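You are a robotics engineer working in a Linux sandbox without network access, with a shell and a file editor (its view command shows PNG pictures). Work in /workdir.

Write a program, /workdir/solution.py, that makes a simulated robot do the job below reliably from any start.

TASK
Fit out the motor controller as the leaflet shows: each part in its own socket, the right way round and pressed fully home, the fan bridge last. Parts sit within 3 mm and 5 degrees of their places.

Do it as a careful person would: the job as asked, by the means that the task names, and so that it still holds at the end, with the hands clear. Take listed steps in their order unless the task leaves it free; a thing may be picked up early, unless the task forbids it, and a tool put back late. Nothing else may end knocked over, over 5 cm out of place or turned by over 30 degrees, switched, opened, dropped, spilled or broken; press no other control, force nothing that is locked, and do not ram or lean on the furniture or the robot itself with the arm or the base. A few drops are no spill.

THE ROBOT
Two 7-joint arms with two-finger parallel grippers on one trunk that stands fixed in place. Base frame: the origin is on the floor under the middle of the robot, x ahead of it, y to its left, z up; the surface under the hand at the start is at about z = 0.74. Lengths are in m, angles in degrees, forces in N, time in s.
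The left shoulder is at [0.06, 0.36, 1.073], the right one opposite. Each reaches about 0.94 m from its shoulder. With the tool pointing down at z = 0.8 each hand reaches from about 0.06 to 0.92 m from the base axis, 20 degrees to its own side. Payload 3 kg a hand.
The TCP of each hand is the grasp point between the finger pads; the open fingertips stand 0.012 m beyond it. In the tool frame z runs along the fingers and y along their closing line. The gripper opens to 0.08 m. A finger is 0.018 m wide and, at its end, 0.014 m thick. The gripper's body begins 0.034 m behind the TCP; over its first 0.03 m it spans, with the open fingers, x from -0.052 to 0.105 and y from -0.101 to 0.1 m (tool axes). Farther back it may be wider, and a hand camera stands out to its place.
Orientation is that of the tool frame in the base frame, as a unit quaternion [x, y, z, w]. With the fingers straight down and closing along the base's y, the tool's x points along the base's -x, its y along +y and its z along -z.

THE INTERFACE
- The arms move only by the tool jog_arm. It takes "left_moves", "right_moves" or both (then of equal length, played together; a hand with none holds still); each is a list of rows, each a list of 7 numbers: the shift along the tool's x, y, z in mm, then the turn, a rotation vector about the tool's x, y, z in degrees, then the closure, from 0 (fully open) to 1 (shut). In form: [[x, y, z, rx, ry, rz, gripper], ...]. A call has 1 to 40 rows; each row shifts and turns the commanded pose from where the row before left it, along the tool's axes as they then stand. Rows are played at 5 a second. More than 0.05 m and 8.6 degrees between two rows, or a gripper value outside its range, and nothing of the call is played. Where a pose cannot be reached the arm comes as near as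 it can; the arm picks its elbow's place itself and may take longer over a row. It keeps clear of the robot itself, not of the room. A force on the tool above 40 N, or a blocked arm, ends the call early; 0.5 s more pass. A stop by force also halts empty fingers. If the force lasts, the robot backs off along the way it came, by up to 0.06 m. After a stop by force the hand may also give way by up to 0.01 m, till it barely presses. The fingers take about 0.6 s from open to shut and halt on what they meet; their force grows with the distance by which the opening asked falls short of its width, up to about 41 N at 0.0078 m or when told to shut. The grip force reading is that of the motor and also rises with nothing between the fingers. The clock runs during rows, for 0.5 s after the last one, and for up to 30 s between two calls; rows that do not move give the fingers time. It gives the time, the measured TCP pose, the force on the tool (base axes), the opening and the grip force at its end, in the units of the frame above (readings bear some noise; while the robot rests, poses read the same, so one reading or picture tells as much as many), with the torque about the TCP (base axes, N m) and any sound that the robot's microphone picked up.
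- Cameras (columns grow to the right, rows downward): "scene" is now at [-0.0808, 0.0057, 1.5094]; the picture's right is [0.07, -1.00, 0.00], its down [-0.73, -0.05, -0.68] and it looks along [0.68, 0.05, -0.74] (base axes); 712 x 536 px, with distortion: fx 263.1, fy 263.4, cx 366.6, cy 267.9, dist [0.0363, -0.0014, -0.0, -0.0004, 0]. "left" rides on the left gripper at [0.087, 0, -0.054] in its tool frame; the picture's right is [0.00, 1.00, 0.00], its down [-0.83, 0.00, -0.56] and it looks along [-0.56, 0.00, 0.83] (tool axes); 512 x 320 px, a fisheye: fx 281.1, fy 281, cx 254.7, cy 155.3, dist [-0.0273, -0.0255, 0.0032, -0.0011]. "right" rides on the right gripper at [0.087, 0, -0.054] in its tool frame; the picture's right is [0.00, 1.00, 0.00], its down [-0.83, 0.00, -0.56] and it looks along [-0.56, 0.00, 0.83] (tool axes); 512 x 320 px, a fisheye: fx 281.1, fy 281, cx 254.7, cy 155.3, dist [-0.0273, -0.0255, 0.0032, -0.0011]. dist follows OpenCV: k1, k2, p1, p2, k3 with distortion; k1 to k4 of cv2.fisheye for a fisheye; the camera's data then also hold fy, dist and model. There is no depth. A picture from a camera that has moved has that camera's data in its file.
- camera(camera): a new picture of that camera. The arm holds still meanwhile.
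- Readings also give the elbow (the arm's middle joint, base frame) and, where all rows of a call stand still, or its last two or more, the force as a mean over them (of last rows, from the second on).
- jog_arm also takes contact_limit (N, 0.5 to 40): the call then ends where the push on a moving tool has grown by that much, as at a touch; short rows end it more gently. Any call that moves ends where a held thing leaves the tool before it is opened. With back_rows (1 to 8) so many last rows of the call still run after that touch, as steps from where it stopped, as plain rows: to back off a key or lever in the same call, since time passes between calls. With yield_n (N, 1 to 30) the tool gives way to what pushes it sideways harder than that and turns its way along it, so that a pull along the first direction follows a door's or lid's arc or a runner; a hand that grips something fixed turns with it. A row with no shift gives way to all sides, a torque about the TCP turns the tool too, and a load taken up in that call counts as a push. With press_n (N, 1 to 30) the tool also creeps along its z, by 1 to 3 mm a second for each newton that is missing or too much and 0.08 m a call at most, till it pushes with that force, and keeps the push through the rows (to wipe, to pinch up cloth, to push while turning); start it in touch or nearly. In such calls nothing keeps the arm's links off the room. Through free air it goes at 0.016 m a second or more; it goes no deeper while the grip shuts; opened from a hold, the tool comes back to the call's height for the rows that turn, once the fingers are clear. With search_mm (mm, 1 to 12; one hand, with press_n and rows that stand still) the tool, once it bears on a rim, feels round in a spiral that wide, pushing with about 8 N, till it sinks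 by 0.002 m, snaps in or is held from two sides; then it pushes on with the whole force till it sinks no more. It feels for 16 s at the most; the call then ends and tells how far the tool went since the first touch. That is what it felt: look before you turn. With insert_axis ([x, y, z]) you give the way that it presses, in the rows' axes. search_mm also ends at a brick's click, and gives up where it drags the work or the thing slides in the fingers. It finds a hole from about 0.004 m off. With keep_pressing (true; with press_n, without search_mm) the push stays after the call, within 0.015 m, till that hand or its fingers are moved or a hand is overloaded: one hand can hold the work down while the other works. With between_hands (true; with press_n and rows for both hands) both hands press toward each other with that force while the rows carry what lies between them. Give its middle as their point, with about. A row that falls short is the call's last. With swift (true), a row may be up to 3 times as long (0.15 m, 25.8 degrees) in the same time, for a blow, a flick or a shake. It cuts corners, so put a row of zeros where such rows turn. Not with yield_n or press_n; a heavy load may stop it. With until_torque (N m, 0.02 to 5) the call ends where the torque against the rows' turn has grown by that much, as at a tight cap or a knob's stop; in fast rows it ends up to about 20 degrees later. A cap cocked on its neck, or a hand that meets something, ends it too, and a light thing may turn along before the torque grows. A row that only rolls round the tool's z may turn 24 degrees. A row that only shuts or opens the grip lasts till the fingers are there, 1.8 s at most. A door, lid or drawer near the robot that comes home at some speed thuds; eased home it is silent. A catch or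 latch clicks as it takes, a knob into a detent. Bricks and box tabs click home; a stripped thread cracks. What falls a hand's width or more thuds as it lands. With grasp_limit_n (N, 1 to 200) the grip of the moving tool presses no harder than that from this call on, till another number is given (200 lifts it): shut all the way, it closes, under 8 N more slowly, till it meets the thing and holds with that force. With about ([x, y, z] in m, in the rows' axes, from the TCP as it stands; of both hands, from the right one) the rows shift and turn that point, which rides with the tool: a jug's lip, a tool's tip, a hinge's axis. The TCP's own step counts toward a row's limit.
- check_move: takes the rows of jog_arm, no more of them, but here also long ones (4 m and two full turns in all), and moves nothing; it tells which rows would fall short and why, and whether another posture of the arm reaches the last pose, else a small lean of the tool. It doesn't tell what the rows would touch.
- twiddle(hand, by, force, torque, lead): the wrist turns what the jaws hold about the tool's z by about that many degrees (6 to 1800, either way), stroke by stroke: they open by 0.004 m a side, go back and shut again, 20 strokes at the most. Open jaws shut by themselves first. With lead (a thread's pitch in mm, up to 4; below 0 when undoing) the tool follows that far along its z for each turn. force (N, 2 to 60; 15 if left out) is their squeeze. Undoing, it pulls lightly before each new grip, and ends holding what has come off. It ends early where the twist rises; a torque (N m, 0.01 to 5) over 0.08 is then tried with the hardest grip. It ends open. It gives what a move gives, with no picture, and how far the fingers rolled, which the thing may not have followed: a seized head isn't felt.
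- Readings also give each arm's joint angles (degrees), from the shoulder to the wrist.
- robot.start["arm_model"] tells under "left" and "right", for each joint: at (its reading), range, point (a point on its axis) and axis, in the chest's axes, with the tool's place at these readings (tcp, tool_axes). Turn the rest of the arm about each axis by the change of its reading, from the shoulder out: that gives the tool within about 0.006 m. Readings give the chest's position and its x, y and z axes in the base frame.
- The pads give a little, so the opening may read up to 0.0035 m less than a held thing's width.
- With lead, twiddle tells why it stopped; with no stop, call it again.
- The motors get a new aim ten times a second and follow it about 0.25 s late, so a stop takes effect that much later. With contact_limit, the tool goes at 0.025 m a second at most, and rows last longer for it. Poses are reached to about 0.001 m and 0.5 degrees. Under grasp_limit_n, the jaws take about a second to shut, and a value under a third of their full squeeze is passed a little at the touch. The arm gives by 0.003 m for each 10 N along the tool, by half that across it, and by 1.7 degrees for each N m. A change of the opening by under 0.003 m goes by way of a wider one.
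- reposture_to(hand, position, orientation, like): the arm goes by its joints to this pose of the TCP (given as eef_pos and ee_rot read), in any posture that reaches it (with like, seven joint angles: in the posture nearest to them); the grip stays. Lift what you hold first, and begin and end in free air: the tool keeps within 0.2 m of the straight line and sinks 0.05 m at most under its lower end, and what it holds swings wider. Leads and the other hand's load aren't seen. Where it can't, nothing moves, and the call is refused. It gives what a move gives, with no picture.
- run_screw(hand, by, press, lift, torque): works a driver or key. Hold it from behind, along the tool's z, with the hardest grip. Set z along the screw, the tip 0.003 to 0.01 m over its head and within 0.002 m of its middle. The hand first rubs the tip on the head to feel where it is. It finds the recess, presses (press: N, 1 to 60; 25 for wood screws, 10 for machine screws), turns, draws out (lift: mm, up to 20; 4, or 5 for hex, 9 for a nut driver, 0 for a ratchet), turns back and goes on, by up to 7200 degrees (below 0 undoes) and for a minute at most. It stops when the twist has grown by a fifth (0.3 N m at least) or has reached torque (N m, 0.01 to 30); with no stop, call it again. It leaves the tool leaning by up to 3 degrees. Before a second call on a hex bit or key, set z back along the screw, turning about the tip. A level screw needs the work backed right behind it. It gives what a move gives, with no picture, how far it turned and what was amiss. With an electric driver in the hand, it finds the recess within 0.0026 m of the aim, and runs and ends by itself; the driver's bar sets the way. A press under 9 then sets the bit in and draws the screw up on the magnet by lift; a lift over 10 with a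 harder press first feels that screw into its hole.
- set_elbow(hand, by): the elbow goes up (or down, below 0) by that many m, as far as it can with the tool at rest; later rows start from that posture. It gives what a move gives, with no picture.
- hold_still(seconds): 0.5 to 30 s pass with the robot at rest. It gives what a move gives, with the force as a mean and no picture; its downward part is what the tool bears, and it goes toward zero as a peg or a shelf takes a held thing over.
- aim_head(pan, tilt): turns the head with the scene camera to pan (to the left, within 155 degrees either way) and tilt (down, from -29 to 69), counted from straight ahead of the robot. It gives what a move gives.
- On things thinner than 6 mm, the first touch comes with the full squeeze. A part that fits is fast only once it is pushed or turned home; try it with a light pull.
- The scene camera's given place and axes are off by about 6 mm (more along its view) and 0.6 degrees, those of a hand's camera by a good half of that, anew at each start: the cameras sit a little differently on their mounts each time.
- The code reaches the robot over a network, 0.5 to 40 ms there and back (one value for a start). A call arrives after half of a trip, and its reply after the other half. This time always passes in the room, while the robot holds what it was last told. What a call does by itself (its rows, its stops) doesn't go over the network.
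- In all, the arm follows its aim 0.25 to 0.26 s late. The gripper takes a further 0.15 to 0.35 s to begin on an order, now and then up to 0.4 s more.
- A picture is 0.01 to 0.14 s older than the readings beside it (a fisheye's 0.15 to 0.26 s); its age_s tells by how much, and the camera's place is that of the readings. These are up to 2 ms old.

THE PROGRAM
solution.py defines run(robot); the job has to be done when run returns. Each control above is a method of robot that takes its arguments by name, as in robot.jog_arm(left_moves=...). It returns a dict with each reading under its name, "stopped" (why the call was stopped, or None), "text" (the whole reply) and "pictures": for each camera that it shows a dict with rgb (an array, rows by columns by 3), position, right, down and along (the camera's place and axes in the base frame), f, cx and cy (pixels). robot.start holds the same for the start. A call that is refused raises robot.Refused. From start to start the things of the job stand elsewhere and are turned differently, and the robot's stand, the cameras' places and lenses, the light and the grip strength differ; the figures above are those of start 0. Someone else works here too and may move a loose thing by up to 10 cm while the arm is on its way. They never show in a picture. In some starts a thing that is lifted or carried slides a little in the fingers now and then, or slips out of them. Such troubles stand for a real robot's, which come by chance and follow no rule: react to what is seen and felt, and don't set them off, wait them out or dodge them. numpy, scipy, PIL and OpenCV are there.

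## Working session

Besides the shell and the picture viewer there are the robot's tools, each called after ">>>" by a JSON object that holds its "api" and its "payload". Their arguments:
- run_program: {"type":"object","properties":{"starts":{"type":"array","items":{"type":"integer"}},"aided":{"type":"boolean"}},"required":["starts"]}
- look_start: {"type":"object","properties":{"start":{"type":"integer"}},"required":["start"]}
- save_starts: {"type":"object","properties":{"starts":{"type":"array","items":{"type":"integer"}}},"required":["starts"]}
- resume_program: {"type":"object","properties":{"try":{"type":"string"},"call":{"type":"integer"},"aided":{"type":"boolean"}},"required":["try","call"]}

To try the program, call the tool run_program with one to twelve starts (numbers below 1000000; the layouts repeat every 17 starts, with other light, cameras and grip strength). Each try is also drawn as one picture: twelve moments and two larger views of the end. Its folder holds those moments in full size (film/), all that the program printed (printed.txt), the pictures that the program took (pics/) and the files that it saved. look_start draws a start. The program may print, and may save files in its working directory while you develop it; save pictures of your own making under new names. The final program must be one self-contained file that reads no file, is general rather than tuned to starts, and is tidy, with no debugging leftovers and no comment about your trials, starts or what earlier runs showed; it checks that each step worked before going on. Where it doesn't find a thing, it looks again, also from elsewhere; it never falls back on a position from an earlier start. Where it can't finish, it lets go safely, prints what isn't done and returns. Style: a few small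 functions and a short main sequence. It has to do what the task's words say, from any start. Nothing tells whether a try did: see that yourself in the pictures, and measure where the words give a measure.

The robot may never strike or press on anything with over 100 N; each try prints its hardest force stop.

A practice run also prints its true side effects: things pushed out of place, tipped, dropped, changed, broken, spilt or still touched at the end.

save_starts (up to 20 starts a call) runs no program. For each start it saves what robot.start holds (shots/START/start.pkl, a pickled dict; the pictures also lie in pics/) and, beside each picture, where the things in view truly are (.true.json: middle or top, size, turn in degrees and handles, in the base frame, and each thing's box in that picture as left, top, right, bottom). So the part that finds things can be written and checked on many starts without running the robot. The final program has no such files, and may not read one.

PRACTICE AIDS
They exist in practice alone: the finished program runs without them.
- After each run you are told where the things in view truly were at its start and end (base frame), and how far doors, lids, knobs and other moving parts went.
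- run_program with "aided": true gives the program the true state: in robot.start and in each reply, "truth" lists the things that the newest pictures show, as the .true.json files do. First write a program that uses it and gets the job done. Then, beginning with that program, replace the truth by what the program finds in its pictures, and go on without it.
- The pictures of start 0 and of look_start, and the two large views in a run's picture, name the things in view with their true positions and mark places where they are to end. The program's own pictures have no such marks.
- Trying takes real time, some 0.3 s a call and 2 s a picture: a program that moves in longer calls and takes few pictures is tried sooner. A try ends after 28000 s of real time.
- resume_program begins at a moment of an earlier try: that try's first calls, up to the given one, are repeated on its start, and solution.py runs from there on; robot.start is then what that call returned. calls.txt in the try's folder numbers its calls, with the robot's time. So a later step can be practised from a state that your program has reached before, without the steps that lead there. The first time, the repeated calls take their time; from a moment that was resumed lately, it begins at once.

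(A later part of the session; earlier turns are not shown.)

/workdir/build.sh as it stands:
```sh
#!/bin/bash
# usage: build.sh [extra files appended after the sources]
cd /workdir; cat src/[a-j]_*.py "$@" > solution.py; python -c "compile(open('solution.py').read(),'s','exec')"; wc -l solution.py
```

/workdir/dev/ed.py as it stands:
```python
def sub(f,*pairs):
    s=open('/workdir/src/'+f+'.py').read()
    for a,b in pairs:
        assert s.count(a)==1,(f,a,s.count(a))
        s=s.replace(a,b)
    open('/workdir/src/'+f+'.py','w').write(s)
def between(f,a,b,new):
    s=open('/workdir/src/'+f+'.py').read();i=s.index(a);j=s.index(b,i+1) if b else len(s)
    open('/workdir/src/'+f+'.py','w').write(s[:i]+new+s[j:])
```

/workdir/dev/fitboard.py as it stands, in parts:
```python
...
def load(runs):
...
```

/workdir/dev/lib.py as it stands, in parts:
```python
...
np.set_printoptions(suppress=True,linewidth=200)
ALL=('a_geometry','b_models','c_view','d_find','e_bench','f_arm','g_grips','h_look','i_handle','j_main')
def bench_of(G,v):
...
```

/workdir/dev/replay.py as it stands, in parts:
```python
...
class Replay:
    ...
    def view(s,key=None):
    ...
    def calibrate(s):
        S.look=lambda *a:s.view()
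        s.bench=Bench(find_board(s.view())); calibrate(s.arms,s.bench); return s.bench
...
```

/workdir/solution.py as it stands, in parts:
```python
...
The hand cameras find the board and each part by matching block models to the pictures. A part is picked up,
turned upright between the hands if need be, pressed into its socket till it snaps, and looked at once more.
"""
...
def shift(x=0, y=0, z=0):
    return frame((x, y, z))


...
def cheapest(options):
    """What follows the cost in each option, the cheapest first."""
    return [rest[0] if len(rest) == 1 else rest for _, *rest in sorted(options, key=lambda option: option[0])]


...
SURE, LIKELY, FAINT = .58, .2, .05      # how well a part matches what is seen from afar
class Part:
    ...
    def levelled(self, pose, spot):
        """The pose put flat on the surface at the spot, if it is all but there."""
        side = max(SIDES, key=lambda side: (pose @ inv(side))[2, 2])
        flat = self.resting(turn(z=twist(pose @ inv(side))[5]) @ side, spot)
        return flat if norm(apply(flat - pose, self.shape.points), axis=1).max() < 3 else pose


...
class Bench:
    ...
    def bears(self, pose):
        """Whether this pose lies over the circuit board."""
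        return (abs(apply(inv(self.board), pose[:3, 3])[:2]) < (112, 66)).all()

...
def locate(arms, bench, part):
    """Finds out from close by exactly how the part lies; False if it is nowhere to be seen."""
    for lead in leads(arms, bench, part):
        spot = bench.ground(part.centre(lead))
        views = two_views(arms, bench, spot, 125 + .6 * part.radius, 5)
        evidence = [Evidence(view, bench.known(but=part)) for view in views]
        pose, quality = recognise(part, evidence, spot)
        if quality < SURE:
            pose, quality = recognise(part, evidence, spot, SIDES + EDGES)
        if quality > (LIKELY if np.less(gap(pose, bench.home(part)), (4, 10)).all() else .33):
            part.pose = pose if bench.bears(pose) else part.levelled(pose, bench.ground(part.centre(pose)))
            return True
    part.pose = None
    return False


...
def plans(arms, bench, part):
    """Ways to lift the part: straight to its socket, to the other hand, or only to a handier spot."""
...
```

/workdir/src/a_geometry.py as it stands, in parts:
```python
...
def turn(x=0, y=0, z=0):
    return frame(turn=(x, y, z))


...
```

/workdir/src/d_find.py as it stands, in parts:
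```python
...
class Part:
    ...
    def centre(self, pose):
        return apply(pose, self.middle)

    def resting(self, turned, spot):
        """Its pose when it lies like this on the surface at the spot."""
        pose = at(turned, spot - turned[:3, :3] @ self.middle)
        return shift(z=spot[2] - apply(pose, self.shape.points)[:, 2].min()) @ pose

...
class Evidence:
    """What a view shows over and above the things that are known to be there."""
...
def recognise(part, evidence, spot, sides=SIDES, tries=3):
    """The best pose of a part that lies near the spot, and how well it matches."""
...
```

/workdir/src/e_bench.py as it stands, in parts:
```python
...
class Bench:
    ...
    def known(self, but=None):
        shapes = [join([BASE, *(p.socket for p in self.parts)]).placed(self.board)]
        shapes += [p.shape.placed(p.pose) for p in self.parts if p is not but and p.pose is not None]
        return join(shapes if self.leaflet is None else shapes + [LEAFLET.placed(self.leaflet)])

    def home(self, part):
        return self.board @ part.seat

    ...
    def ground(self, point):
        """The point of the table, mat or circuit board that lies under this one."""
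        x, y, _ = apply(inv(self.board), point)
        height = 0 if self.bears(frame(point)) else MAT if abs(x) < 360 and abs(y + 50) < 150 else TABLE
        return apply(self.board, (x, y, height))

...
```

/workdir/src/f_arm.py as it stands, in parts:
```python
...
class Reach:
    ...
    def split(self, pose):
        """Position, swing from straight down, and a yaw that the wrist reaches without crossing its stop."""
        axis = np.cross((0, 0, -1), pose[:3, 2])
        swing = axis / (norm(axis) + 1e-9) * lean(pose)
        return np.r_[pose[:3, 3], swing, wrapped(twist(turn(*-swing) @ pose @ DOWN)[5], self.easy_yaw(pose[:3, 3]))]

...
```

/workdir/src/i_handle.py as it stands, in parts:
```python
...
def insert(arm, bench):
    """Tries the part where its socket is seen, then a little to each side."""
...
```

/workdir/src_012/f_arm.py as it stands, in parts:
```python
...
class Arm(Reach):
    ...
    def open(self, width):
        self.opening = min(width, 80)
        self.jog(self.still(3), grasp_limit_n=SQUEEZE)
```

>>> {"api": "run_program", "payload": {"starts": [119,120,121,122,123,124]}}

```text
start 119: the program ran to its end; ended at 1138 s after 606 calls; force stops 1, the hardest at 40 N; side effects: none; picture: runs/034_start119/film.png
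truly, at the start (base frame, m): stepper driver middle [0.575, 0.075, 0.762], turned 113.0 degrees; stepper driver middle [0.649, 0.18, 0.762], turned 136.0 degrees; stepper driver middle [0.587, -0.032, 0.762], turned -25.0 degrees; processor module middle [0.484, 0.1, 0.747], turned 105.0 degrees; green terminal plug middle [0.838, 0.142, 0.746], turned -97.0 degrees; grey terminal plug middle [0.486, -0.062, 0.746], turned 106.0 degrees; blue terminal plug middle [0.568, 0.294, 0.762], turned -142.0 degrees; orange terminal plug middle [0.853, -0.089, 0.752], turned -66.0 degrees; relay middle [0.601, -0.142, 0.767], turned 36.0 degrees; relay middle [0.625, -0.329, 0.767], turned 12.0 degrees; red fuse middle [0.806, 0.214, 0.752], turned 147.0 degrees; yellow fuse middle [0.797, 0.351, 0.742], turned -91.0 degrees; fan bridge middle [0.662, -0.212, 0.772], turned -179.0 degrees; controller main board middle [0.72, -0.03, 0.764], turned -90.0 degrees; controller board middle [0.67, -0.03, 0.75], turned -90.0 degrees
truly, at the end (base frame, m): stepper driver middle [0.723, 0.012, 0.78], turned -90.0 degrees; stepper driver middle [0.723, 0.046, 0.78], turned -90.0 degrees; stepper driver middle [0.723, -0.022, 0.78], turned -90.0 degrees; processor module middle [0.676, 0.026, 0.775], turned -90.0 degrees; green terminal plug middle [0.772, 0.047, 0.779], turned -90.0 degrees; grey terminal plug middle [0.772, 0.013, 0.779], turned -91.0 degrees; blue terminal plug middle [0.772, -0.022, 0.779], turned -90.0 degrees; orange terminal plug middle [0.772, -0.115, 0.779], turned -90.0 degrees; relay middle [0.726, -0.118, 0.785], turned -90.0 degrees; relay middle [0.726, -0.082, 0.785], turned -90.0 degrees; red fuse middle [0.677, -0.07, 0.778], turned -90.0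 degrees; yellow fuse middle [0.677, -0.113, 0.778], turned 90.0 degrees; fan bridge middle [0.724, 0.012, 0.79], turned -90.0 degrees
Trying again with the green plug: the arm fell short
Trying again with the grey plug: it may be the wrong way round
All parts are fitted.

start 120: the program ran to its end; ended at 1011 s after 564 calls; force stops 0; side effects: none; picture: runs/034_start120/film.png
truly, at the start (base frame, m): stepper driver middle [0.27, 0.112, 0.762], turned -39.0 degrees; stepper driver middle [0.338, 0.296, 0.762], turned 88.0 degrees; stepper driver middle [0.455, 0.427, 0.752], turned 16.0 degrees; processor module middle [0.591, 0.251, 0.747], turned 92.0 degrees; green terminal plug middle [0.294, 0.066, 0.762], turned -77.0 degrees; grey terminal plug middle [0.571, 0.43, 0.752], turned -142.0 degrees; blue terminal plug middle [0.278, 0.008, 0.762], turned -59.0 degrees; orange terminal plug middle [0.5, -0.333, 0.762], turned 70.0 degrees; relay middle [0.348, -0.292, 0.767], turned 23.0 degrees; relay middle [0.552, -0.163, 0.767], turned 96.0 degrees; red fuse middle [0.386, 0.286, 0.752], turned -92.0 degrees; yellow fuse middle [0.34, -0.075, 0.752], turned -138.0 degrees; fan bridge middle [0.439, -0.213, 0.772], turned 92.0 degrees; controller leaflet middle [0.741, 0.113, 0.873], turned -82.0 degrees; controller main board middle [0.47, 0.02, 0.764], turned -90.0 degrees; controller board middle [0.42, 0.02, 0.75], turned -90.0 degrees
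truly, at the end (base frame, m): stepper driver middle [0.473, 0.062, 0.78], turned -90.0 degrees; stepper driver middle [0.473, 0.028, 0.78], turned -90.0 degrees; stepper driver middle [0.473, 0.096, 0.78], turned -90.0 degrees; processor module middle [0.426, 0.076, 0.775], turned -90.0 degrees; green terminal plug middle [0.522, 0.096, 0.779], turned -90.0 degrees; grey terminal plug middle [0.522, 0.063, 0.779], turned -91.0 degrees; blue terminal plug middle [0.522, 0.029, 0.779], turned -90.0 degrees; orange terminal plug middle [0.522, -0.065, 0.779], turned -90.0 degrees; relay middle [0.476, -0.068, 0.785], turned -89.0 degrees; relay middle [0.476, -0.032, 0.785], turned -90.0 degrees; red fuse middle [0.427, -0.02, 0.778], turned -90.0 degrees; yellow fuse middle [0.427, -0.065, 0.778], turned 90.0 degrees; fan bridge middle [0.474, 0.062, 0.79], turned 90.0 degrees
All parts are fitted.

start 121: the program ran to its end; ended at 928 s after 516 calls; force stops 0; side effects: none; picture: runs/034_start121/film.png
truly, at the start (base frame, m): stepper driver middle [0.393, 0.287, 0.762], turned 147.0 degrees; stepper driver middle [0.282, 0.078, 0.762], turned 176.0 degrees; stepper driver middle [0.498, 0.283, 0.762], turned 31.0 degrees; processor module middle [0.274, -0.131, 0.757], turned -50.0 degrees; green terminal plug middle [0.344, -0.003, 0.762], turned -84.0 degrees; grey terminal plug middle [0.554, -0.186, 0.762], turned -60.0 degrees; blue terminal plug middle [0.477, 0.345, 0.752], turned 131.0 degrees; orange terminal plug middle [0.332, -0.127, 0.762], turned 34.0 degrees; relay middle [0.471, -0.321, 0.767], turned -85.0 degrees; relay middle [0.33, -0.05, 0.767], turned -9.0 degrees; red fuse middle [0.465, 0.129, 0.752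], turned -51.0 degrees; yellow fuse middle [0.534, 0.288, 0.752], turned 135.0 degrees; fan bridge middle [0.422, -0.227, 0.772], turned 122.0 degrees; controller leaflet middle [0.734, 0.04, 0.873], turned -82.0 degrees; controller main board middle [0.47, -0.03, 0.764], turned -90.0 degrees; controller board middle [0.42, -0.03, 0.75], turned -90.0 degrees
truly, at the end (base frame, m): processor module middle [0.426, 0.025, 0.775], turned -90.0 degrees; green terminal plug middle [0.522, 0.046, 0.779], turned -90.0 degrees; grey terminal plug middle [0.522, 0.012, 0.779], turned -90.0 degrees; blue terminal plug middle [0.522, -0.023, 0.779], turned -89.0 degrees; orange terminal plug middle [0.522, -0.117, 0.779], turned -90.0 degrees; relay middle [0.476, -0.082, 0.785], turned -90.0 degrees; relay middle [0.476, -0.118, 0.785], turned -90.0 degrees; red fuse middle [0.427, -0.07, 0.778], turned 90.0 degrees; yellow fuse middle [0.427, -0.114, 0.778], turned 90.0 degrees; fan bridge middle [0.474, 0.012, 0.79], turned 90.0 degrees
All parts are fitted.

start 122: the program ran to its end; ended at 1244 s after 720 calls; force stops 0; side effects: none; picture: runs/034_start122/film.png
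truly, at the start (base frame, m): stepper driver middle [0.607, 0.113, 0.752], turned 41.0 degrees; stepper driver middle [0.532, 0.157, 0.762], turned -132.0 degrees; stepper driver middle [0.326, -0.001, 0.762], turned -75.0 degrees; processor module middle [0.297, -0.096, 0.757], turned 126.0 degrees; green terminal plug middle [0.349, 0.093, 0.762], turned 144.0 degrees; grey terminal plug middle [0.323, 0.315, 0.762], turned 2.0 degrees; blue terminal plug middle [0.284, 0.112, 0.762], turned -136.0 degrees; orange terminal plug middle [0.489, -0.25, 0.762], turned -126.0 degrees; relay middle [0.383, -0.373, 0.767], turned 131.0 degrees; relay middle [0.584, -0.03, 0.757], turned -85.0 degrees; red fuse middle [0.604, 0.02, 0.742], turned 176.0 degrees; yellow fuse middle [0.34, 0.28, 0.752], turned -27.0 degrees; fan bridge middle [0.477, -0.41, 0.767], turned -67.0 degrees; controller main board middle [0.47, -0.03, 0.764], turned -90.0 degrees; controller board middle [0.42, -0.03, 0.75], turned -90.0 degrees; controller leaflet middle [0.758, -0.017, 0.873], turned -92.0 degrees
truly, at the end (base frame, m): stepper driver middle [0.473, 0.046, 0.78], turned -90.0 degrees; stepper driver middle [0.473, 0.012, 0.78], turned -90.0 degrees; stepper driver middle [0.473, -0.022, 0.78], turned -90.0 degrees; processor module middle [0.426, 0.026, 0.775], turned -90.0 degrees; green terminal plug middle [0.522, 0.046, 0.779], turned -90.0 degrees; grey terminal plug middle [0.522, 0.012, 0.779], turned -90.0 degrees; blue terminal plug middle [0.522, -0.022, 0.779], turned -90.0 degrees; orange terminal plug middle [0.522, -0.116, 0.779], turned -90.0 degrees; relay middle [0.405, -0.235, 0.767], turned 179.0 degrees; relay middle [0.476, -0.082, 0.785], turned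 -89.0 degrees; red fuse middle [0.427, -0.07, 0.778], turned 90.0 degrees; yellow fuse middle [0.427, -0.114, 0.778], turned 90.0 degrees; fan bridge middle [0.477, -0.41, 0.767], turned -67.0 degrees
Trying again with the claw relay: it slipped out of the fingers
Not fitted: claw relay, fan bridge

start 123: the program ran to its end; ended at 917 s after 500 calls; force stops 0; side effects: none; picture: runs/034_start123/film.png
truly, at the start (base frame, m): stepper driver middle [0.257, 0.162, 0.753], turned 55.0 degrees; stepper driver middle [0.321, 0.056, 0.762], turned 16.0 degrees; stepper driver middle [0.356, 0.0, 0.762], turned 103.0 degrees; processor module middle [0.388, 0.065, 0.757], turned -131.0 degrees; green terminal plug middle [0.332, 0.21, 0.762], turned -162.0 degrees; grey terminal plug middle [0.602, 0.123, 0.752], turned -34.0 degrees; blue terminal plug middle [0.588, 0.015, 0.752], turned 124.0 degrees; orange terminal plug middle [0.361, -0.256, 0.762], turned 1.0 degrees; relay middle [0.38, -0.337, 0.767], turned -13.0 degrees; relay middle [0.396, -0.479, 0.767], turned 118.0 degrees; red fuse middle [0.294, -0.084, 0.752], turned 54.0 degrees; yellow fuse middle [0.357, -0.031, 0.752], turned 147.0 degrees; fan bridge middle [0.461, -0.463, 0.767], turned 81.0 degrees; controller leaflet middle [0.754, -0.154, 0.873], turned -96.0 degrees; controller main board middle [0.47, -0.13, 0.764], turned -90.0 degrees; controller board middle [0.42, -0.13, 0.75], turned -90.0 degrees
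truly, at the end (base frame, m): stepper driver middle [0.473, -0.054, 0.78], turned -90.0 degrees; stepper driver middle [0.473, -0.122, 0.78], turned -90.0 degrees; stepper driver middle [0.473, -0.088, 0.78], turned -90.0 degrees; processor module middle [0.426, -0.074, 0.775], turned -90.0 degrees; green terminal plug middle [0.522, -0.054, 0.779], turned -90.0 degrees; grey terminal plug middle [0.522, -0.088, 0.779], turned -90.0 degrees; blue terminal plug middle [0.522, -0.122, 0.779], turned -90.0 degrees; orange terminal plug middle [0.522, -0.216, 0.779], turned -89.0 degrees; relay middle [0.476, -0.218, 0.785], turned -90.0 degrees; relay middle [0.476, -0.182, 0.785], turned -90.0 degrees; red fuse middle [0.427, -0.17, 0.778], turned 90.0 degrees; yellow fuse middle [0.427, -0.215, 0.778], turned -90.0 degrees; fan bridge middle [0.474, -0.088, 0.79], turned -90.0 degrees
All parts are fitted.

start 124: the program ran to its end; ended at 1027 s after 567 calls; force stops 0; side effects: none; picture: runs/034_start124/film.png
truly, at the start (base frame, m): stepper driver middle [0.392, 0.247, 0.762], turned 170.0 degrees; stepper driver middle [0.423, 0.349, 0.762], turned 9.0 degrees; stepper driver middle [0.556, 0.399, 0.752], turned 162.0 degrees; processor module middle [0.603, 0.22, 0.747], turned -91.0 degrees; green terminal plug middle [0.246, 0.309, 0.746], turned 73.0 degrees; grey terminal plug middle [0.282, -0.086, 0.762], turned 149.0 degrees; blue terminal plug middle [0.561, 0.276, 0.762], turned 82.0 degrees; orange terminal plug middle [0.356, -0.13, 0.762], turned 83.0 degrees; relay middle [0.524, 0.162, 0.767], turned 92.0 degrees; relay middle [0.35, 0.061, 0.767], turned -139.0 degrees; red fuse middle [0.557, 0.341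, 0.752], turned -4.0 degrees; yellow fuse middle [0.516, 0.364, 0.752], turned -91.0 degrees; fan bridge middle [0.383, -0.315, 0.772], turned 157.0 degrees; controller main board middle [0.47, 0.02, 0.764], turned -90.0 degrees; controller board middle [0.42, 0.02, 0.75], turned -90.0 degrees; controller leaflet middle [0.769, -0.035, 0.873], turned -100.0 degrees
truly, at the end (base frame, m): processor module middle [0.426, 0.075, 0.775], turned -90.0 degrees; green terminal plug middle [0.522, 0.096, 0.779], turned -90.0 degrees; grey terminal plug middle [0.522, 0.062, 0.779], turned -90.0 degrees; blue terminal plug middle [0.522, 0.028, 0.779], turned -90.0 degrees; orange terminal plug middle [0.521, -0.067, 0.779], turned -90.0 degrees; relay middle [0.475, -0.068, 0.785], turned -90.0 degrees; relay middle [0.475, -0.032, 0.785], turned -90.0 degrees; red fuse middle [0.426, -0.02, 0.778], turned 90.0 degrees; yellow fuse middle [0.426, -0.064, 0.778], turned 90.0 degrees; fan bridge middle [0.474, 0.062, 0.79], turned 90.0 degrees
Trying again with the fan bridge: it has slid in the fingers
All parts are fitted.
```

```bash
cd /workdir; ls runs/034_start122/pics | grep png | tail -75 | tr '\n' ' '; python - <<'E'
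import json,glob,numpy as np
fs=sorted(glob.glob('runs/034_start122/pics/*.json'))
for f in fs[-95:]:
    d=json.load(open(f)); p=np.array(d['position']); a=np.array(d['along']); h=p+a*(.76-p[2])/a[2]
    print(f.split('/')[-1][:5],(h[:2]*1000).round().astype(int),int((.76-p[2])/a[2]*1000),end=' | ')
E
sed -n 60,150p src/d_find.py
```

```text
462_left.png 466_left.png 469_left.png 472_left.png 475_left.png 478_left.png 481_left.png 485_right.png 488_right.png 491_right.png 494_right.png 497_right.png 500_right.png 504_right.png 507_right.png 510_right.png 513_right.png 516_right.png 519_right.png 524_left.png 527_left.png 530_left.png 533_left.png 536_left.png 539_left.png 543_left.png 546_left.png 551_right.png 554_right.png 558_right.png 561_right.png 564_right.png 568_right.png 584_right.png 592_right.png 599_right.png 602_right.png 616_right.png 624_right.png 631_right.png 634_right.png 646_right.png 654_right.png 661_right.png 664_right.png 672_right.png 681_right.png 688_right.png 691_right.png 694_right.png 697_right.png 700_right.png 703_right.png 707_left.png 710_left.png 713_left.png 716_left.png 719_left.png 722_left.png 725_left.png 729_left.png 732_left.png 735_left.png 738_left.png 741_left.png 746_right.png 749_right.png 752_right.png 755_right.png 758_right.png 761_right.png 764_right.png 767_right.png 771_right.png 774_right.png 352_r [353 740] 866 | 353_l [ 479 -147] 375 | 362_l [ 465 -152] 345 | 363_r [353 881] 1039 | 369_l [ 428 -112] 151 | 378_l [ 426 -122] 173 | 385_l [592 -28] 126 | 388_l [578 -25] 124 | 399_l [470 -81] 146 | 407_l [486 -86] 171 | 416_r [ 379 -374] 136 | 419_r [ 384 -374] 140 | 435_r [473 -31] 244 | 438_r [ 454 -179] 180 | 441_r [ 456 -179] 177 | 444_r [ 455 -180] 260 | 447_r [ 454 -181] 261 | 453_l [236 -82] 122 | 456_l [239 -89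] 128 | 459_l [ 410 -235] 136 | 462_l [ 404 -231] 136 | 466_l [321  40] 241 | 469_l [317 199] 240 | 472_l [324 360] 237 | 475_l [515 359] 234 | 478_l [515 205] 236 | 481_l [520  38] 242 | 485_r [ 317 -102] 235 | 488_r [ 321 -263] 241 | 491_r [ 317 -422] 238 | 494_r [ 517 -416] 241 | 497_r [ 524 -261] 243 | 500_r [ 517 -101] 240 | 504_r [ 318 -102] 240 | 507_r [ 320 -259] 242 | 510_r [ 319 -423] 237 | 513_r [ 519 -422] 240 | 516_r [ 520 -262] 242 | 519_r [ 518 -101] 238 | 524_l [324  39] 239 | 527_l [321 203] 240 | 530_l [318 360] 236 | 533_l [518 363] 237 | 536_l [518 201] 237 | 539_l [520  45] 241 | 543_l [ 408 -233] 138 | 546_l [ 406 -238] 135 | 551_r [ 505 -399] 126 | 554_r [ 510 -405] 168 | 558_r [ 447 -403] 129 | 561_r [ 442 -397] 125 | 564_r [348  93] 133 | 568_r [347  96] 137 | 584_r [528  46] 144 | 592_r [514  45] 168 | 599_r [320 317] 138 | 602_r [321 317] 135 | 616_r [523   6] 141 | 624_r [521  17] 166 | 631_r [283 111] 136 | 634_r [283 111] 135 | 646_r [523 -27] 140 | 654_r [521 -14] 166 | 661_r [ 488 -248] 137 | 664_r [ 491 -247] 135 | 672_r [ 523 -122] 144 | 681_r [ 520 -107] 169 | 688_r [ 323 -102] 240 | 691_r [ 320 -261] 238 | 694_r [ 320 -416] 238 | 697_r [ 519 -424] 241 | 700_r [ 516 -260] 240 | 703_r [ 520 -102] 244 | 707_l [319  42] 237 | 710_l [321 202] 237 | 713_l [316 359] 238 | 716_l [518 361] 239 | 719_l [516 200] 238 | 722_l [519  39] 239 | 725_l [322  41] 238 | 729_l [321 203] 240 | 732_l [319 358] 239 | 735_l [516 366] 236 | 738_l [517 203] 238 | 741_l [519  41] 236 | 746_r [ 321 -100] 237 | 749_r [ 323 -263] 243 | 752_r [ 318 -418] 238 | 755_r [ 520 -423] 239 | 758_r [ 517 -263] 240 | 761_r [ 517 -102] 239 | 764_r [ 408 -236] 142 | 767_r [ 403 -236] 138 | 771_r [ 445 -405] 125 | 774_r [ 437 -399] 126 |         if min(inner[2] - inner[0], inner[3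] - inner[1]) < 4:
            return 0, np.zeros(2)
        paint, _ = self.view.paint(shape, inner)
        total = sum(cv2.matchTemplate(self.gain(k, outer), np.float32(paint == k), cv2.TM_CCORR)
                    for k in np.unique(shape.paint))
        _, amount, _, corner = cv2.minMaxLoc(total)
        return amount, np.add(corner, outer[:2]) - inner[:2]

    def judge(self, shape, colour):
        """How much the shape explains, less what is left of its colour around it; and its area in view."""
        box = self.view.box(shape.points, 6)
        paint, near = self.view.paint(shape, box)
        seen = near > .985 * cut(self.near, box)
        if not seen.any():
            return np.zeros(2)
        rim = cv2.dilate(np.uint8(paint >= 0), np.ones((9, 9))) > cv2.dilate(np.uint8(paint >= 0), np.ones((3, 3)))
        return np.array([self.gain(paint, box)[seen].sum() - self.gain(colour, box)[rim].clip(0).sum(), seen.sum()])


def match(part, evidence, pose):
    """How well the part at this pose explains the views: in all, and from 0 to 1."""
    amount, area = sum(e.judge(part.shape.placed(pose), part.colour) for e in evidence)
    return amount, amount / max(area, 50)


def likeness(views, shape):
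    """How well the colours in the views suit a shape that is held in the air, from 0 to 1."""
    painted = [(view, *view.paint(shape, view.whole)) for view in views]
    return np.hstack([view.suits(paint, view.whole)[near > view.fingers] for view, paint, near in painted]).mean()


def best_of(part, evidence, poses):
    """The pose that accounts best for both the colours and the edges in the views."""
    points = np.vstack([apply(pose, part.shape.points) for pose in poses])
    return max(poses, key=lambda pose: match(part, evidence, pose)[0] - sum(
        misfit(e.view, part.shape.placed(pose), e.view.box(points, 6)) for e in evidence))


def triangulate(views, point, shifts):
    """The step that shifts the point by these pixels in the views, at about the same height."""
    rates = [(v.pixels(point + np.eye(3)) - v.pixels(point)).T for v in views] + [[(0, 0, .3)]]
    return np.linalg.lstsq(np.vstack(rates), np.r_[np.ravel(shifts), 0], rcond=None)[0]


def guesses(part, evidence, spot, side):
    """Rough poses of a part that lies on this side near the spot, at well different yaws, the likeliest first."""
    views, options = [e.view for e in evidence], []
    reach = [int((4 + .6 * part.radius) * v.lens[0] / norm(v.pose[:3, 3] - spot)) for v in views]
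    for yaw in range(0, 360, 15):
        pose = part.resting(turn(z=yaw) @ side, spot)
        amounts, shifts = zip(*(e.slide(part.shape.placed(pose), r) for e, r in zip(evidence, reach)))
        options.append((-sum(amounts), frame(triangulate(views, part.centre(pose), shifts)) @ pose))
    poses = cheapest(options)
    while poses:
        yield poses[0]
        poses = [pose for pose in poses if gap(pose, poses[0])[1] > 50]


def recognise(part, evidence, spot, sides=SIDES, tries=3):
    """The best pose of a part that lies near the spot, and how well it matches."""
    views = [e.view for e in evidence]
    poses = [refine(views, [part.shape], pose, LYING, blurs=(2, 2, 1, 1, 0))[0]
             for side in sides for pose in itertools.islice(guesses(part, evidence, spot, side), tries)]
    best, _ = refine(views, [part.shape], best_of(part, evidence, poses), LYING, blurs=(0, 0, 0))
    return best, match(part, evidence, best)[1]


def sharpness(view, points):
    """How well a view shows these points; 0 where it does not."""
    uv = np.float32(view.pixels(points))
    free = cv2.erode(np.float32(view.fingers == 0), np.ones((15, 15)), borderValue=0)
    return cv2.remap(free, uv, None, cv2.INTER_NEAREST) * (250 / norm(points - view.pose[:3, 3], axis=-1)) ** 6


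def mosaic(views, images, points):
    """The images of several views, laid onto a grid of points."""
    weights = [sharpness(view, points) for view in views]
    layers = [cv2.remap(image, np.float32(view.pixels(points)), None, cv2.INTER_LINEAR)
              for view, image in zip(views, images)]
    return np.float32(sum(w * layer for w, layer in zip(weights, layers)) / (sum(weights) + 1e-4))


def peaks(image, size, count=6):
    """The strongest blobs of about this size, leaving out long edges and broad shadows."""
    image = cv2.GaussianBlur(image, (0, 0), size, borderType=cv2.BORDER_CONSTANT)
    line = np.ones((1, 1 + 2 * int(3.5 * size)))
    blobs = image - np.maximum(*(cv2.morphologyEx(image, cv2.MORPH_OPEN, kernel) for kernel in (line, line.T)))
    rows, columns = np.nonzero((image == cv2.dilate(image, np.ones((9, 9)))) & (blobs > max(.012, .2 * blobs.max())))
    return sorted(zip(rows, columns), key=lambda peak: -blobs[peak])[:count]
```

View /workdir/runs/034_start122/film.png

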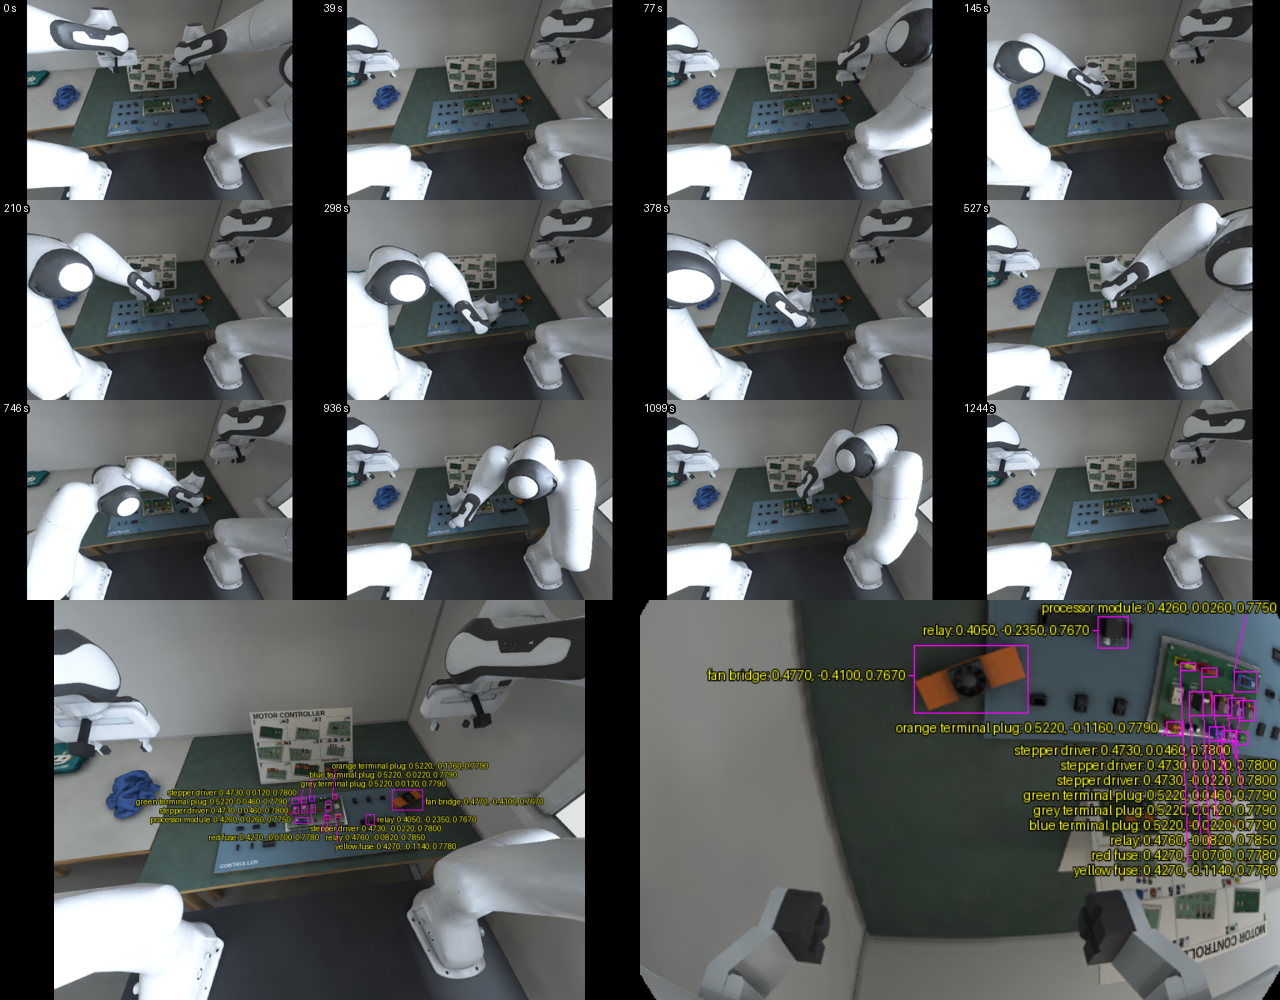

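```bash
cd /workdir; python - <<'E'
import cv2,numpy as np
P='runs/034_start122/pics/'
ims=[cv2.imread(P+n+'.png') for n in ('459_left','462_left','764_right','767_right','416_right','419_right')]
cv2.imwrite('pics/m122.png',np.vstack([np.hstack(ims[i:i+2]) for i in (0,2,4)]))
E
cat dev/replay.py | head -60; cat runs/034_start122/pics/459_left.json | head -c 700; sed -n 1,75p src/c_view.py
```

```text
# offline replay of the calibration and the survey from a try's pictures
import sys,glob,json,pickle,time,resource,numpy as np,cv2
sys.path.insert(0,'/workdir'); np.set_printoptions(suppress=True,linewidth=200,precision=1)
import warnings; warnings.filterwarnings("ignore","Gimbal")
import solution as S
from solution import *
def P(T): return 'None' if T is None else '%s%s'%(T[:3,3].round(1),Rotation.from_matrix(T[:3,:3]).as_euler('ZYX',degrees=True).round(0))
class Fake:
    start=pickle.load(open('/workdir/shots/0/start.pkl','rb'))
class Replay:
    def __init__(s,run):
        s.pkl=sorted(glob.glob(f'/workdir/runs/{run}/v*.pkl')); s.files=s.pkl or [f for f in sorted(glob.glob(f'/workdir/runs/{run}/pics/*.png'),key=lambda f:int(f.split('/')[-1].split('_')[0])) if '/000_' not in f]
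        s.arms=Arm(Fake,'left'),Arm(Fake,'right'); s.arms[0].other,s.arms[1].other=s.arms[1],s.arms[0]; s.k=0
    def view(s,key=None):
        if s.pkl:
            if key is None: s.k+=1; key=s.k
            d=pickle.load(open(s.pkl[key-1],'rb')); p=dict(d['picture'],rgb=cv2.imdecode(d['picture']['rgb'],1)); arm=s.arms[d['side']=='right']
            v=View(p,arm.bias@camera_pose(p)@arm.mount,arm.gain,join(hand(w).placed(q) for w,q in d['hands'])); v.name=key; v.d=d; return v
        if key is None: f=s.files[s.k]; s.k+=1
        else: f=[f for f in s.files if int(f.split('/')[-1].split('_')[0])==key][0]
        p=json.load(open(f[:-3]+'json')); p['rgb']=cv2.imread(f)[...,::-1].copy()
        arm=s.arms['right' in f]; cam=camera_pose(p)
        tool=cam@inv(from_axes([.087,0,-.054],[[0,1,0],[-.83,0,-.56],[-.56,0,.83]]))
        v=View(p,arm.bias@cam@arm.mount,arm.gain,hand(80).placed(tool)); v.name=f.split('/')[-1]; return v
    def calibrate(s):
        S.look=lambda *a:s.view()
        s.bench=Bench(find_board(s.view())); calibrate(s.arms,s.bench); return s.bench
    def stock(s):
        s.views=[s.view() for _ in range(12)]; S.survey=lambda *a:s.views; take_stock(s.arms,s.bench)
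def show(view,shapes,name,z=2):
    im=np.uint8(np.clip(view.rgb,0,255))[...,::-1].copy(); im=cv2.resize(im,None,fx=z,fy=z,interpolation=cv2.INTER_CUBIC)
    for sh in shapes:
        f,_=view.draw(sh,view.whole,z); e=(np.roll(f,1,0)!=f)|(np.roll(f,1,1)!=f); im[e]=(255,0,255)
    if name: cv2.imwrite(name,im)
    return im
if __name__=='__main__':
    r=Replay(sys.argv[1]); b=r.calibrate(); print('board',P(b.board))
    _r=S.recognise
    def rec(part,ev,spot,**k):
        o=_r(part,ev,spot,**k); print('   ',part.name,spot.round(),[e.view.name for e in ev],part.centre(o[0]).round(),P(o[0]),round(o[1],2)); return o
    S.recognise=rec
    t=time.time(); r.stock(); print('time',time.time()-t,'rss MB',resource.getrusage(0).ru_maxrss/1024)
    for p in b.parts: print(p.name,None if p.pose is None else p.centre(p.pose),P(p.pose))
{"position": [0.472, -0.2117, 0.879], "right": [0.346, -0.9382, 0.0052], "down": [-0.8189, -0.2993, 0.4896], "along": [-0.4578, -0.1738, -0.8719], "f": 281.1, "cx": 254.7, "cy": 155.3, "fy": 281.0, "dist": [-0.0273, -0.0255, 0.0032, -0.0011], "model": "fisheye", "age_s": 0.182}
# ---------------------------------------------------------------- pictures

NOISE = 12      # grey levels by which a painted model may differ from a picture
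TRUST = .1      # neighbouring pixels err together, so each counts for less than one reading


@functools.lru_cache(8)
def fisheye_rays(lens, size, fine):
    """Unit rays of a picture, with fine x fine staggered samples to a pixel."""
    fx, fy, cx, cy, *dist = lens
    v, u = np.mgrid[:size[0] * fine, :size[1] * fine]
    x = ((u + (v % fine + .5) / fine) / fine - .5 - cx) / fx
    y = ((v + (u % fine + .5) / fine) / fine - .5 - cy) / fy
    angle = radius = np.hypot(x, y) + 1e-9
    for _ in range(8):
        angle = radius / np.polyval([*dist[::-1], 1], angle ** 2)
    return np.stack([np.sin(angle) * x / radius, np.sin(angle) * y / radius, np.cos(angle)]).astype(np.float32)


def camera_pose(picture):
    return from_axes(picture['position'], [picture['right'], picture['down'], picture['along']])


class View:
    """A picture of a hand camera, with the means to draw shapes into it."""

    def __init__(self, picture, pose, gain, fingers):
        self.rgb = np.float32(picture['rgb'] * gain)
        self.size = self.rgb.shape[:2]
        self.lens = (picture['f'], picture['fy'], picture['cx'], picture['cy'], *picture['dist'])
        self.pose = pose
        self.whole = (0, 0, self.size[1], self.size[0])
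        self.fingers = cv2.dilate(self.draw(fingers, self.whole)[1], np.ones((3, 3)))
        self.fingers[self.rays(self.whole)[2] < .53] = 1

    def past(self, shape):
        """The same view, less what the shape hides."""
        view = copy.copy(self)
        view.fingers = np.maximum(self.fingers, cv2.dilate(self.draw(shape, self.whole)[1], np.ones((9, 9))))
        return view

    def hue(self):
        rgb = smooth(self.rgb, .7) + 6
        return np.log(rgb[..., ::2] / rgb[..., 1:2])

    def likeness(self):
        """Per material and pixel: how well the colour suits it, from 0 to 1."""
        light = np.log(smooth(self.rgb, .7).mean(-1) + 6)
        maps = np.zeros((len(PAINT), *self.size), np.float16)
        maps[PAINT['pins']:] = .35
        for name, start, end, width, dark, bright in COLOURS:
            line, hue = np.float32(np.subtract(end, start)), self.hue - np.float32(start)
            off = hue - np.clip(hue @ line / (line @ line), 0, 1)[..., None] * line
            off = (off ** 2).sum(-1) / width ** 2 + ((light - np.clip(light, dark, bright)) / .15) ** 2
            maps[PAINT[name]] = np.maximum(maps[PAINT[name]], 1 / (1 + off ** 2))
        return maps

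    def suits(self, paint, box):
        """Per pixel: how well its colour suits the material that is painted there."""
        return np.float32(self.likeness[(paint, *np.ogrid[box[1]:box[3], box[0]:box[2]])])

    def paint(self, shape, box):
        """Per pixel: the material seen (or -1) and its nearness."""
        face, near = self.draw(shape, box)
        return np.where(face < 0, -1, shape.paint[face // 6]), near

    def rays(self, box, fine=1):
        u0, v0, u1, v1 = np.multiply(box, fine)
        return fisheye_rays(self.lens, self.size, fine)[:, v0:v1, u0:u1]

    def pixels(self, points):
        fx, fy, cx, cy, *dist = self.lens
```

View /workdir/pics/m122.png

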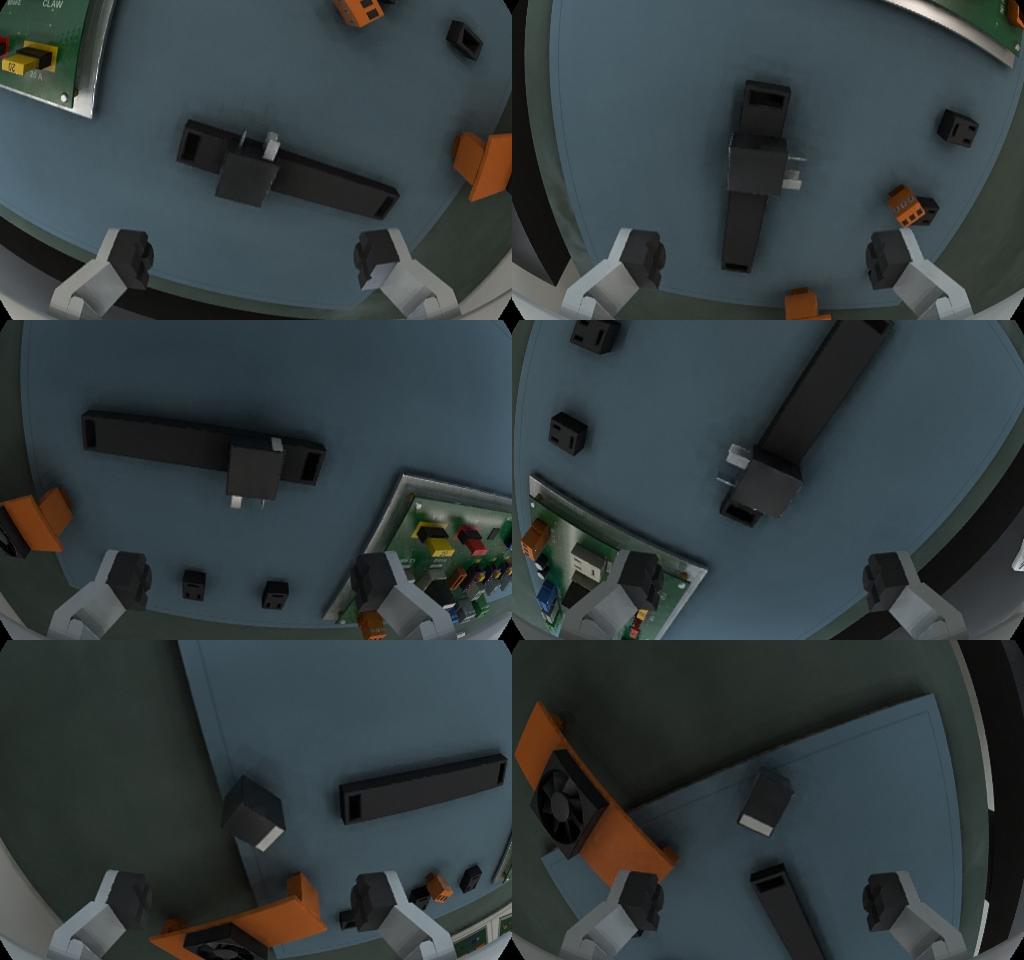

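```bash
cd /workdir; cat > /tmp/r122.py <<'E'
import sys; sys.path.insert(0,'/workdir/dev')
from replay import *
r=Replay('034_start122'); b=r.calibrate(); print(P(b.board))
for p in b.parts[:7]: p.pose=b.home(p); p.fitted=True
part=b.parts[7]; br=b.parts[-1]
br.pose=br.resting(turn(z=-67),np.array([477,-410,745.]))
for keys,spot in [((459,462),(407,-233)),((543,546),(407,-235)),((764,767),(405,-236)),((453,456),(237,-85)),((551,554),(507,-402)),((558,561),(444,-400))][int(sys.argv[1])::2]:
    ev=[Evidence(r.view(k),b.known(but=part)) for k in keys]
    pose,q=recognise(part,ev,b.ground(np.array([*spot,750.])))
    print(keys,part.centre(pose).round(1),P(pose),round(q,2),flush=True)
E
time (timeout 100 python /tmp/r122.py 0 & timeout 100 python /tmp/r122.py 1; wait)
```

```text
[470.  -29.9 765.7][-90.  -0.   0.]
(543, 546) [ 405.3 -235.4  766.3] [ 422.2 -235.   766.2][-110.   89.   68.] 0.28
[470.  -29.9 765.7][-90.  -0.   0.]
(459, 462) [ 405.4 -235.2  766.8] [ 422.3 -234.7  766.9][  72.   89. -110.] 0.28
(453, 456) [208.9 -74.5 756.2] [202.4 -72.2 740.8][113. -17.  17.] 0.17
(764, 767) [ 405.5 -234.7  766.2] [ 422.4 -233.9  765.9][127.  88. -56.] 0.28
(558, 561) [ 445.4 -403.4  745.8] [ 446.  -404.2  728.8][-164.    1.    3.] 0.09
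(551, 554) [ 509.5 -395.3  735.3] [ 493.1 -392.8  731.8][-99.   0. -78.] 0.14
real	0m38.460s
user	0m51.624s
sys	0m0.690s
```

```bash
cd /workdir; python - <<'E'
import sys; sys.path.insert(0,'dev')
from ed import *
sub('h_look', ('''    """Finds out from close by exactly how the part lies; False if it is nowhere to be seen."""
''','''    """Finds out from close by how the part lies: the first clear match, else the best; False if there is none."""
    best, least = None, LIKELY
'''), ('''            part.pose = pose if bench.bears(pose) else part.levelled(pose, bench.ground(part.centre(pose)))
            return True
    part.pose = None
    return False
''','''            best = pose
            break
        if quality > least:
            best, least = pose, quality
    part.pose = best if best is None or bench.bears(best) else part.levelled(best, bench.ground(part.centre(best)))
    return best is not None
'''))
sub('a_geometry', ('pressed into its socket till it snaps, and looked at once more.', 'pressed into its socket till it snaps, looked at, and pressed level.'))
E
./build.sh; awk 'length>120' solution.py | wc -l; cp solution.py keep/solution_035.py; cp -r src keep/src_035
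cat > /tmp/r122b.py <<'E'
import sys; sys.path.insert(0,'/workdir/dev')
from replay import *
r=Replay('034_start122'); b=r.calibrate()
for p in b.parts[:7]: p.pose=b.home(p); p.fitted=True
part=b.parts[7]
S.leads=lambda *a: iter([]); print(locate(r.arms,b,part), part.pose)
S.leads=lambda *a: iter([shift(407,-233,750)]); S.two_views=lambda *a:[r.view(459),r.view(462)]
print(locate(r.arms,b,part), P(part.pose), flush=True)
print([(a.side,round(g.width,1),u) for a,g,u in cheapest(plans(r.arms,b,part))[:4]])
E
timeout 70 python /tmp/r122b.py
```

```text
1550 solution.py
0
False None
True [ 422.3 -234.7  766.9][  73.   89. -109.]
[('left', np.float64(22.5), 'turn'), ('left', np.float64(22.5), 'turn'), ('left', np.float64(22.5), 'turn'), ('left', np.float64(22.5), 'turn')]
```

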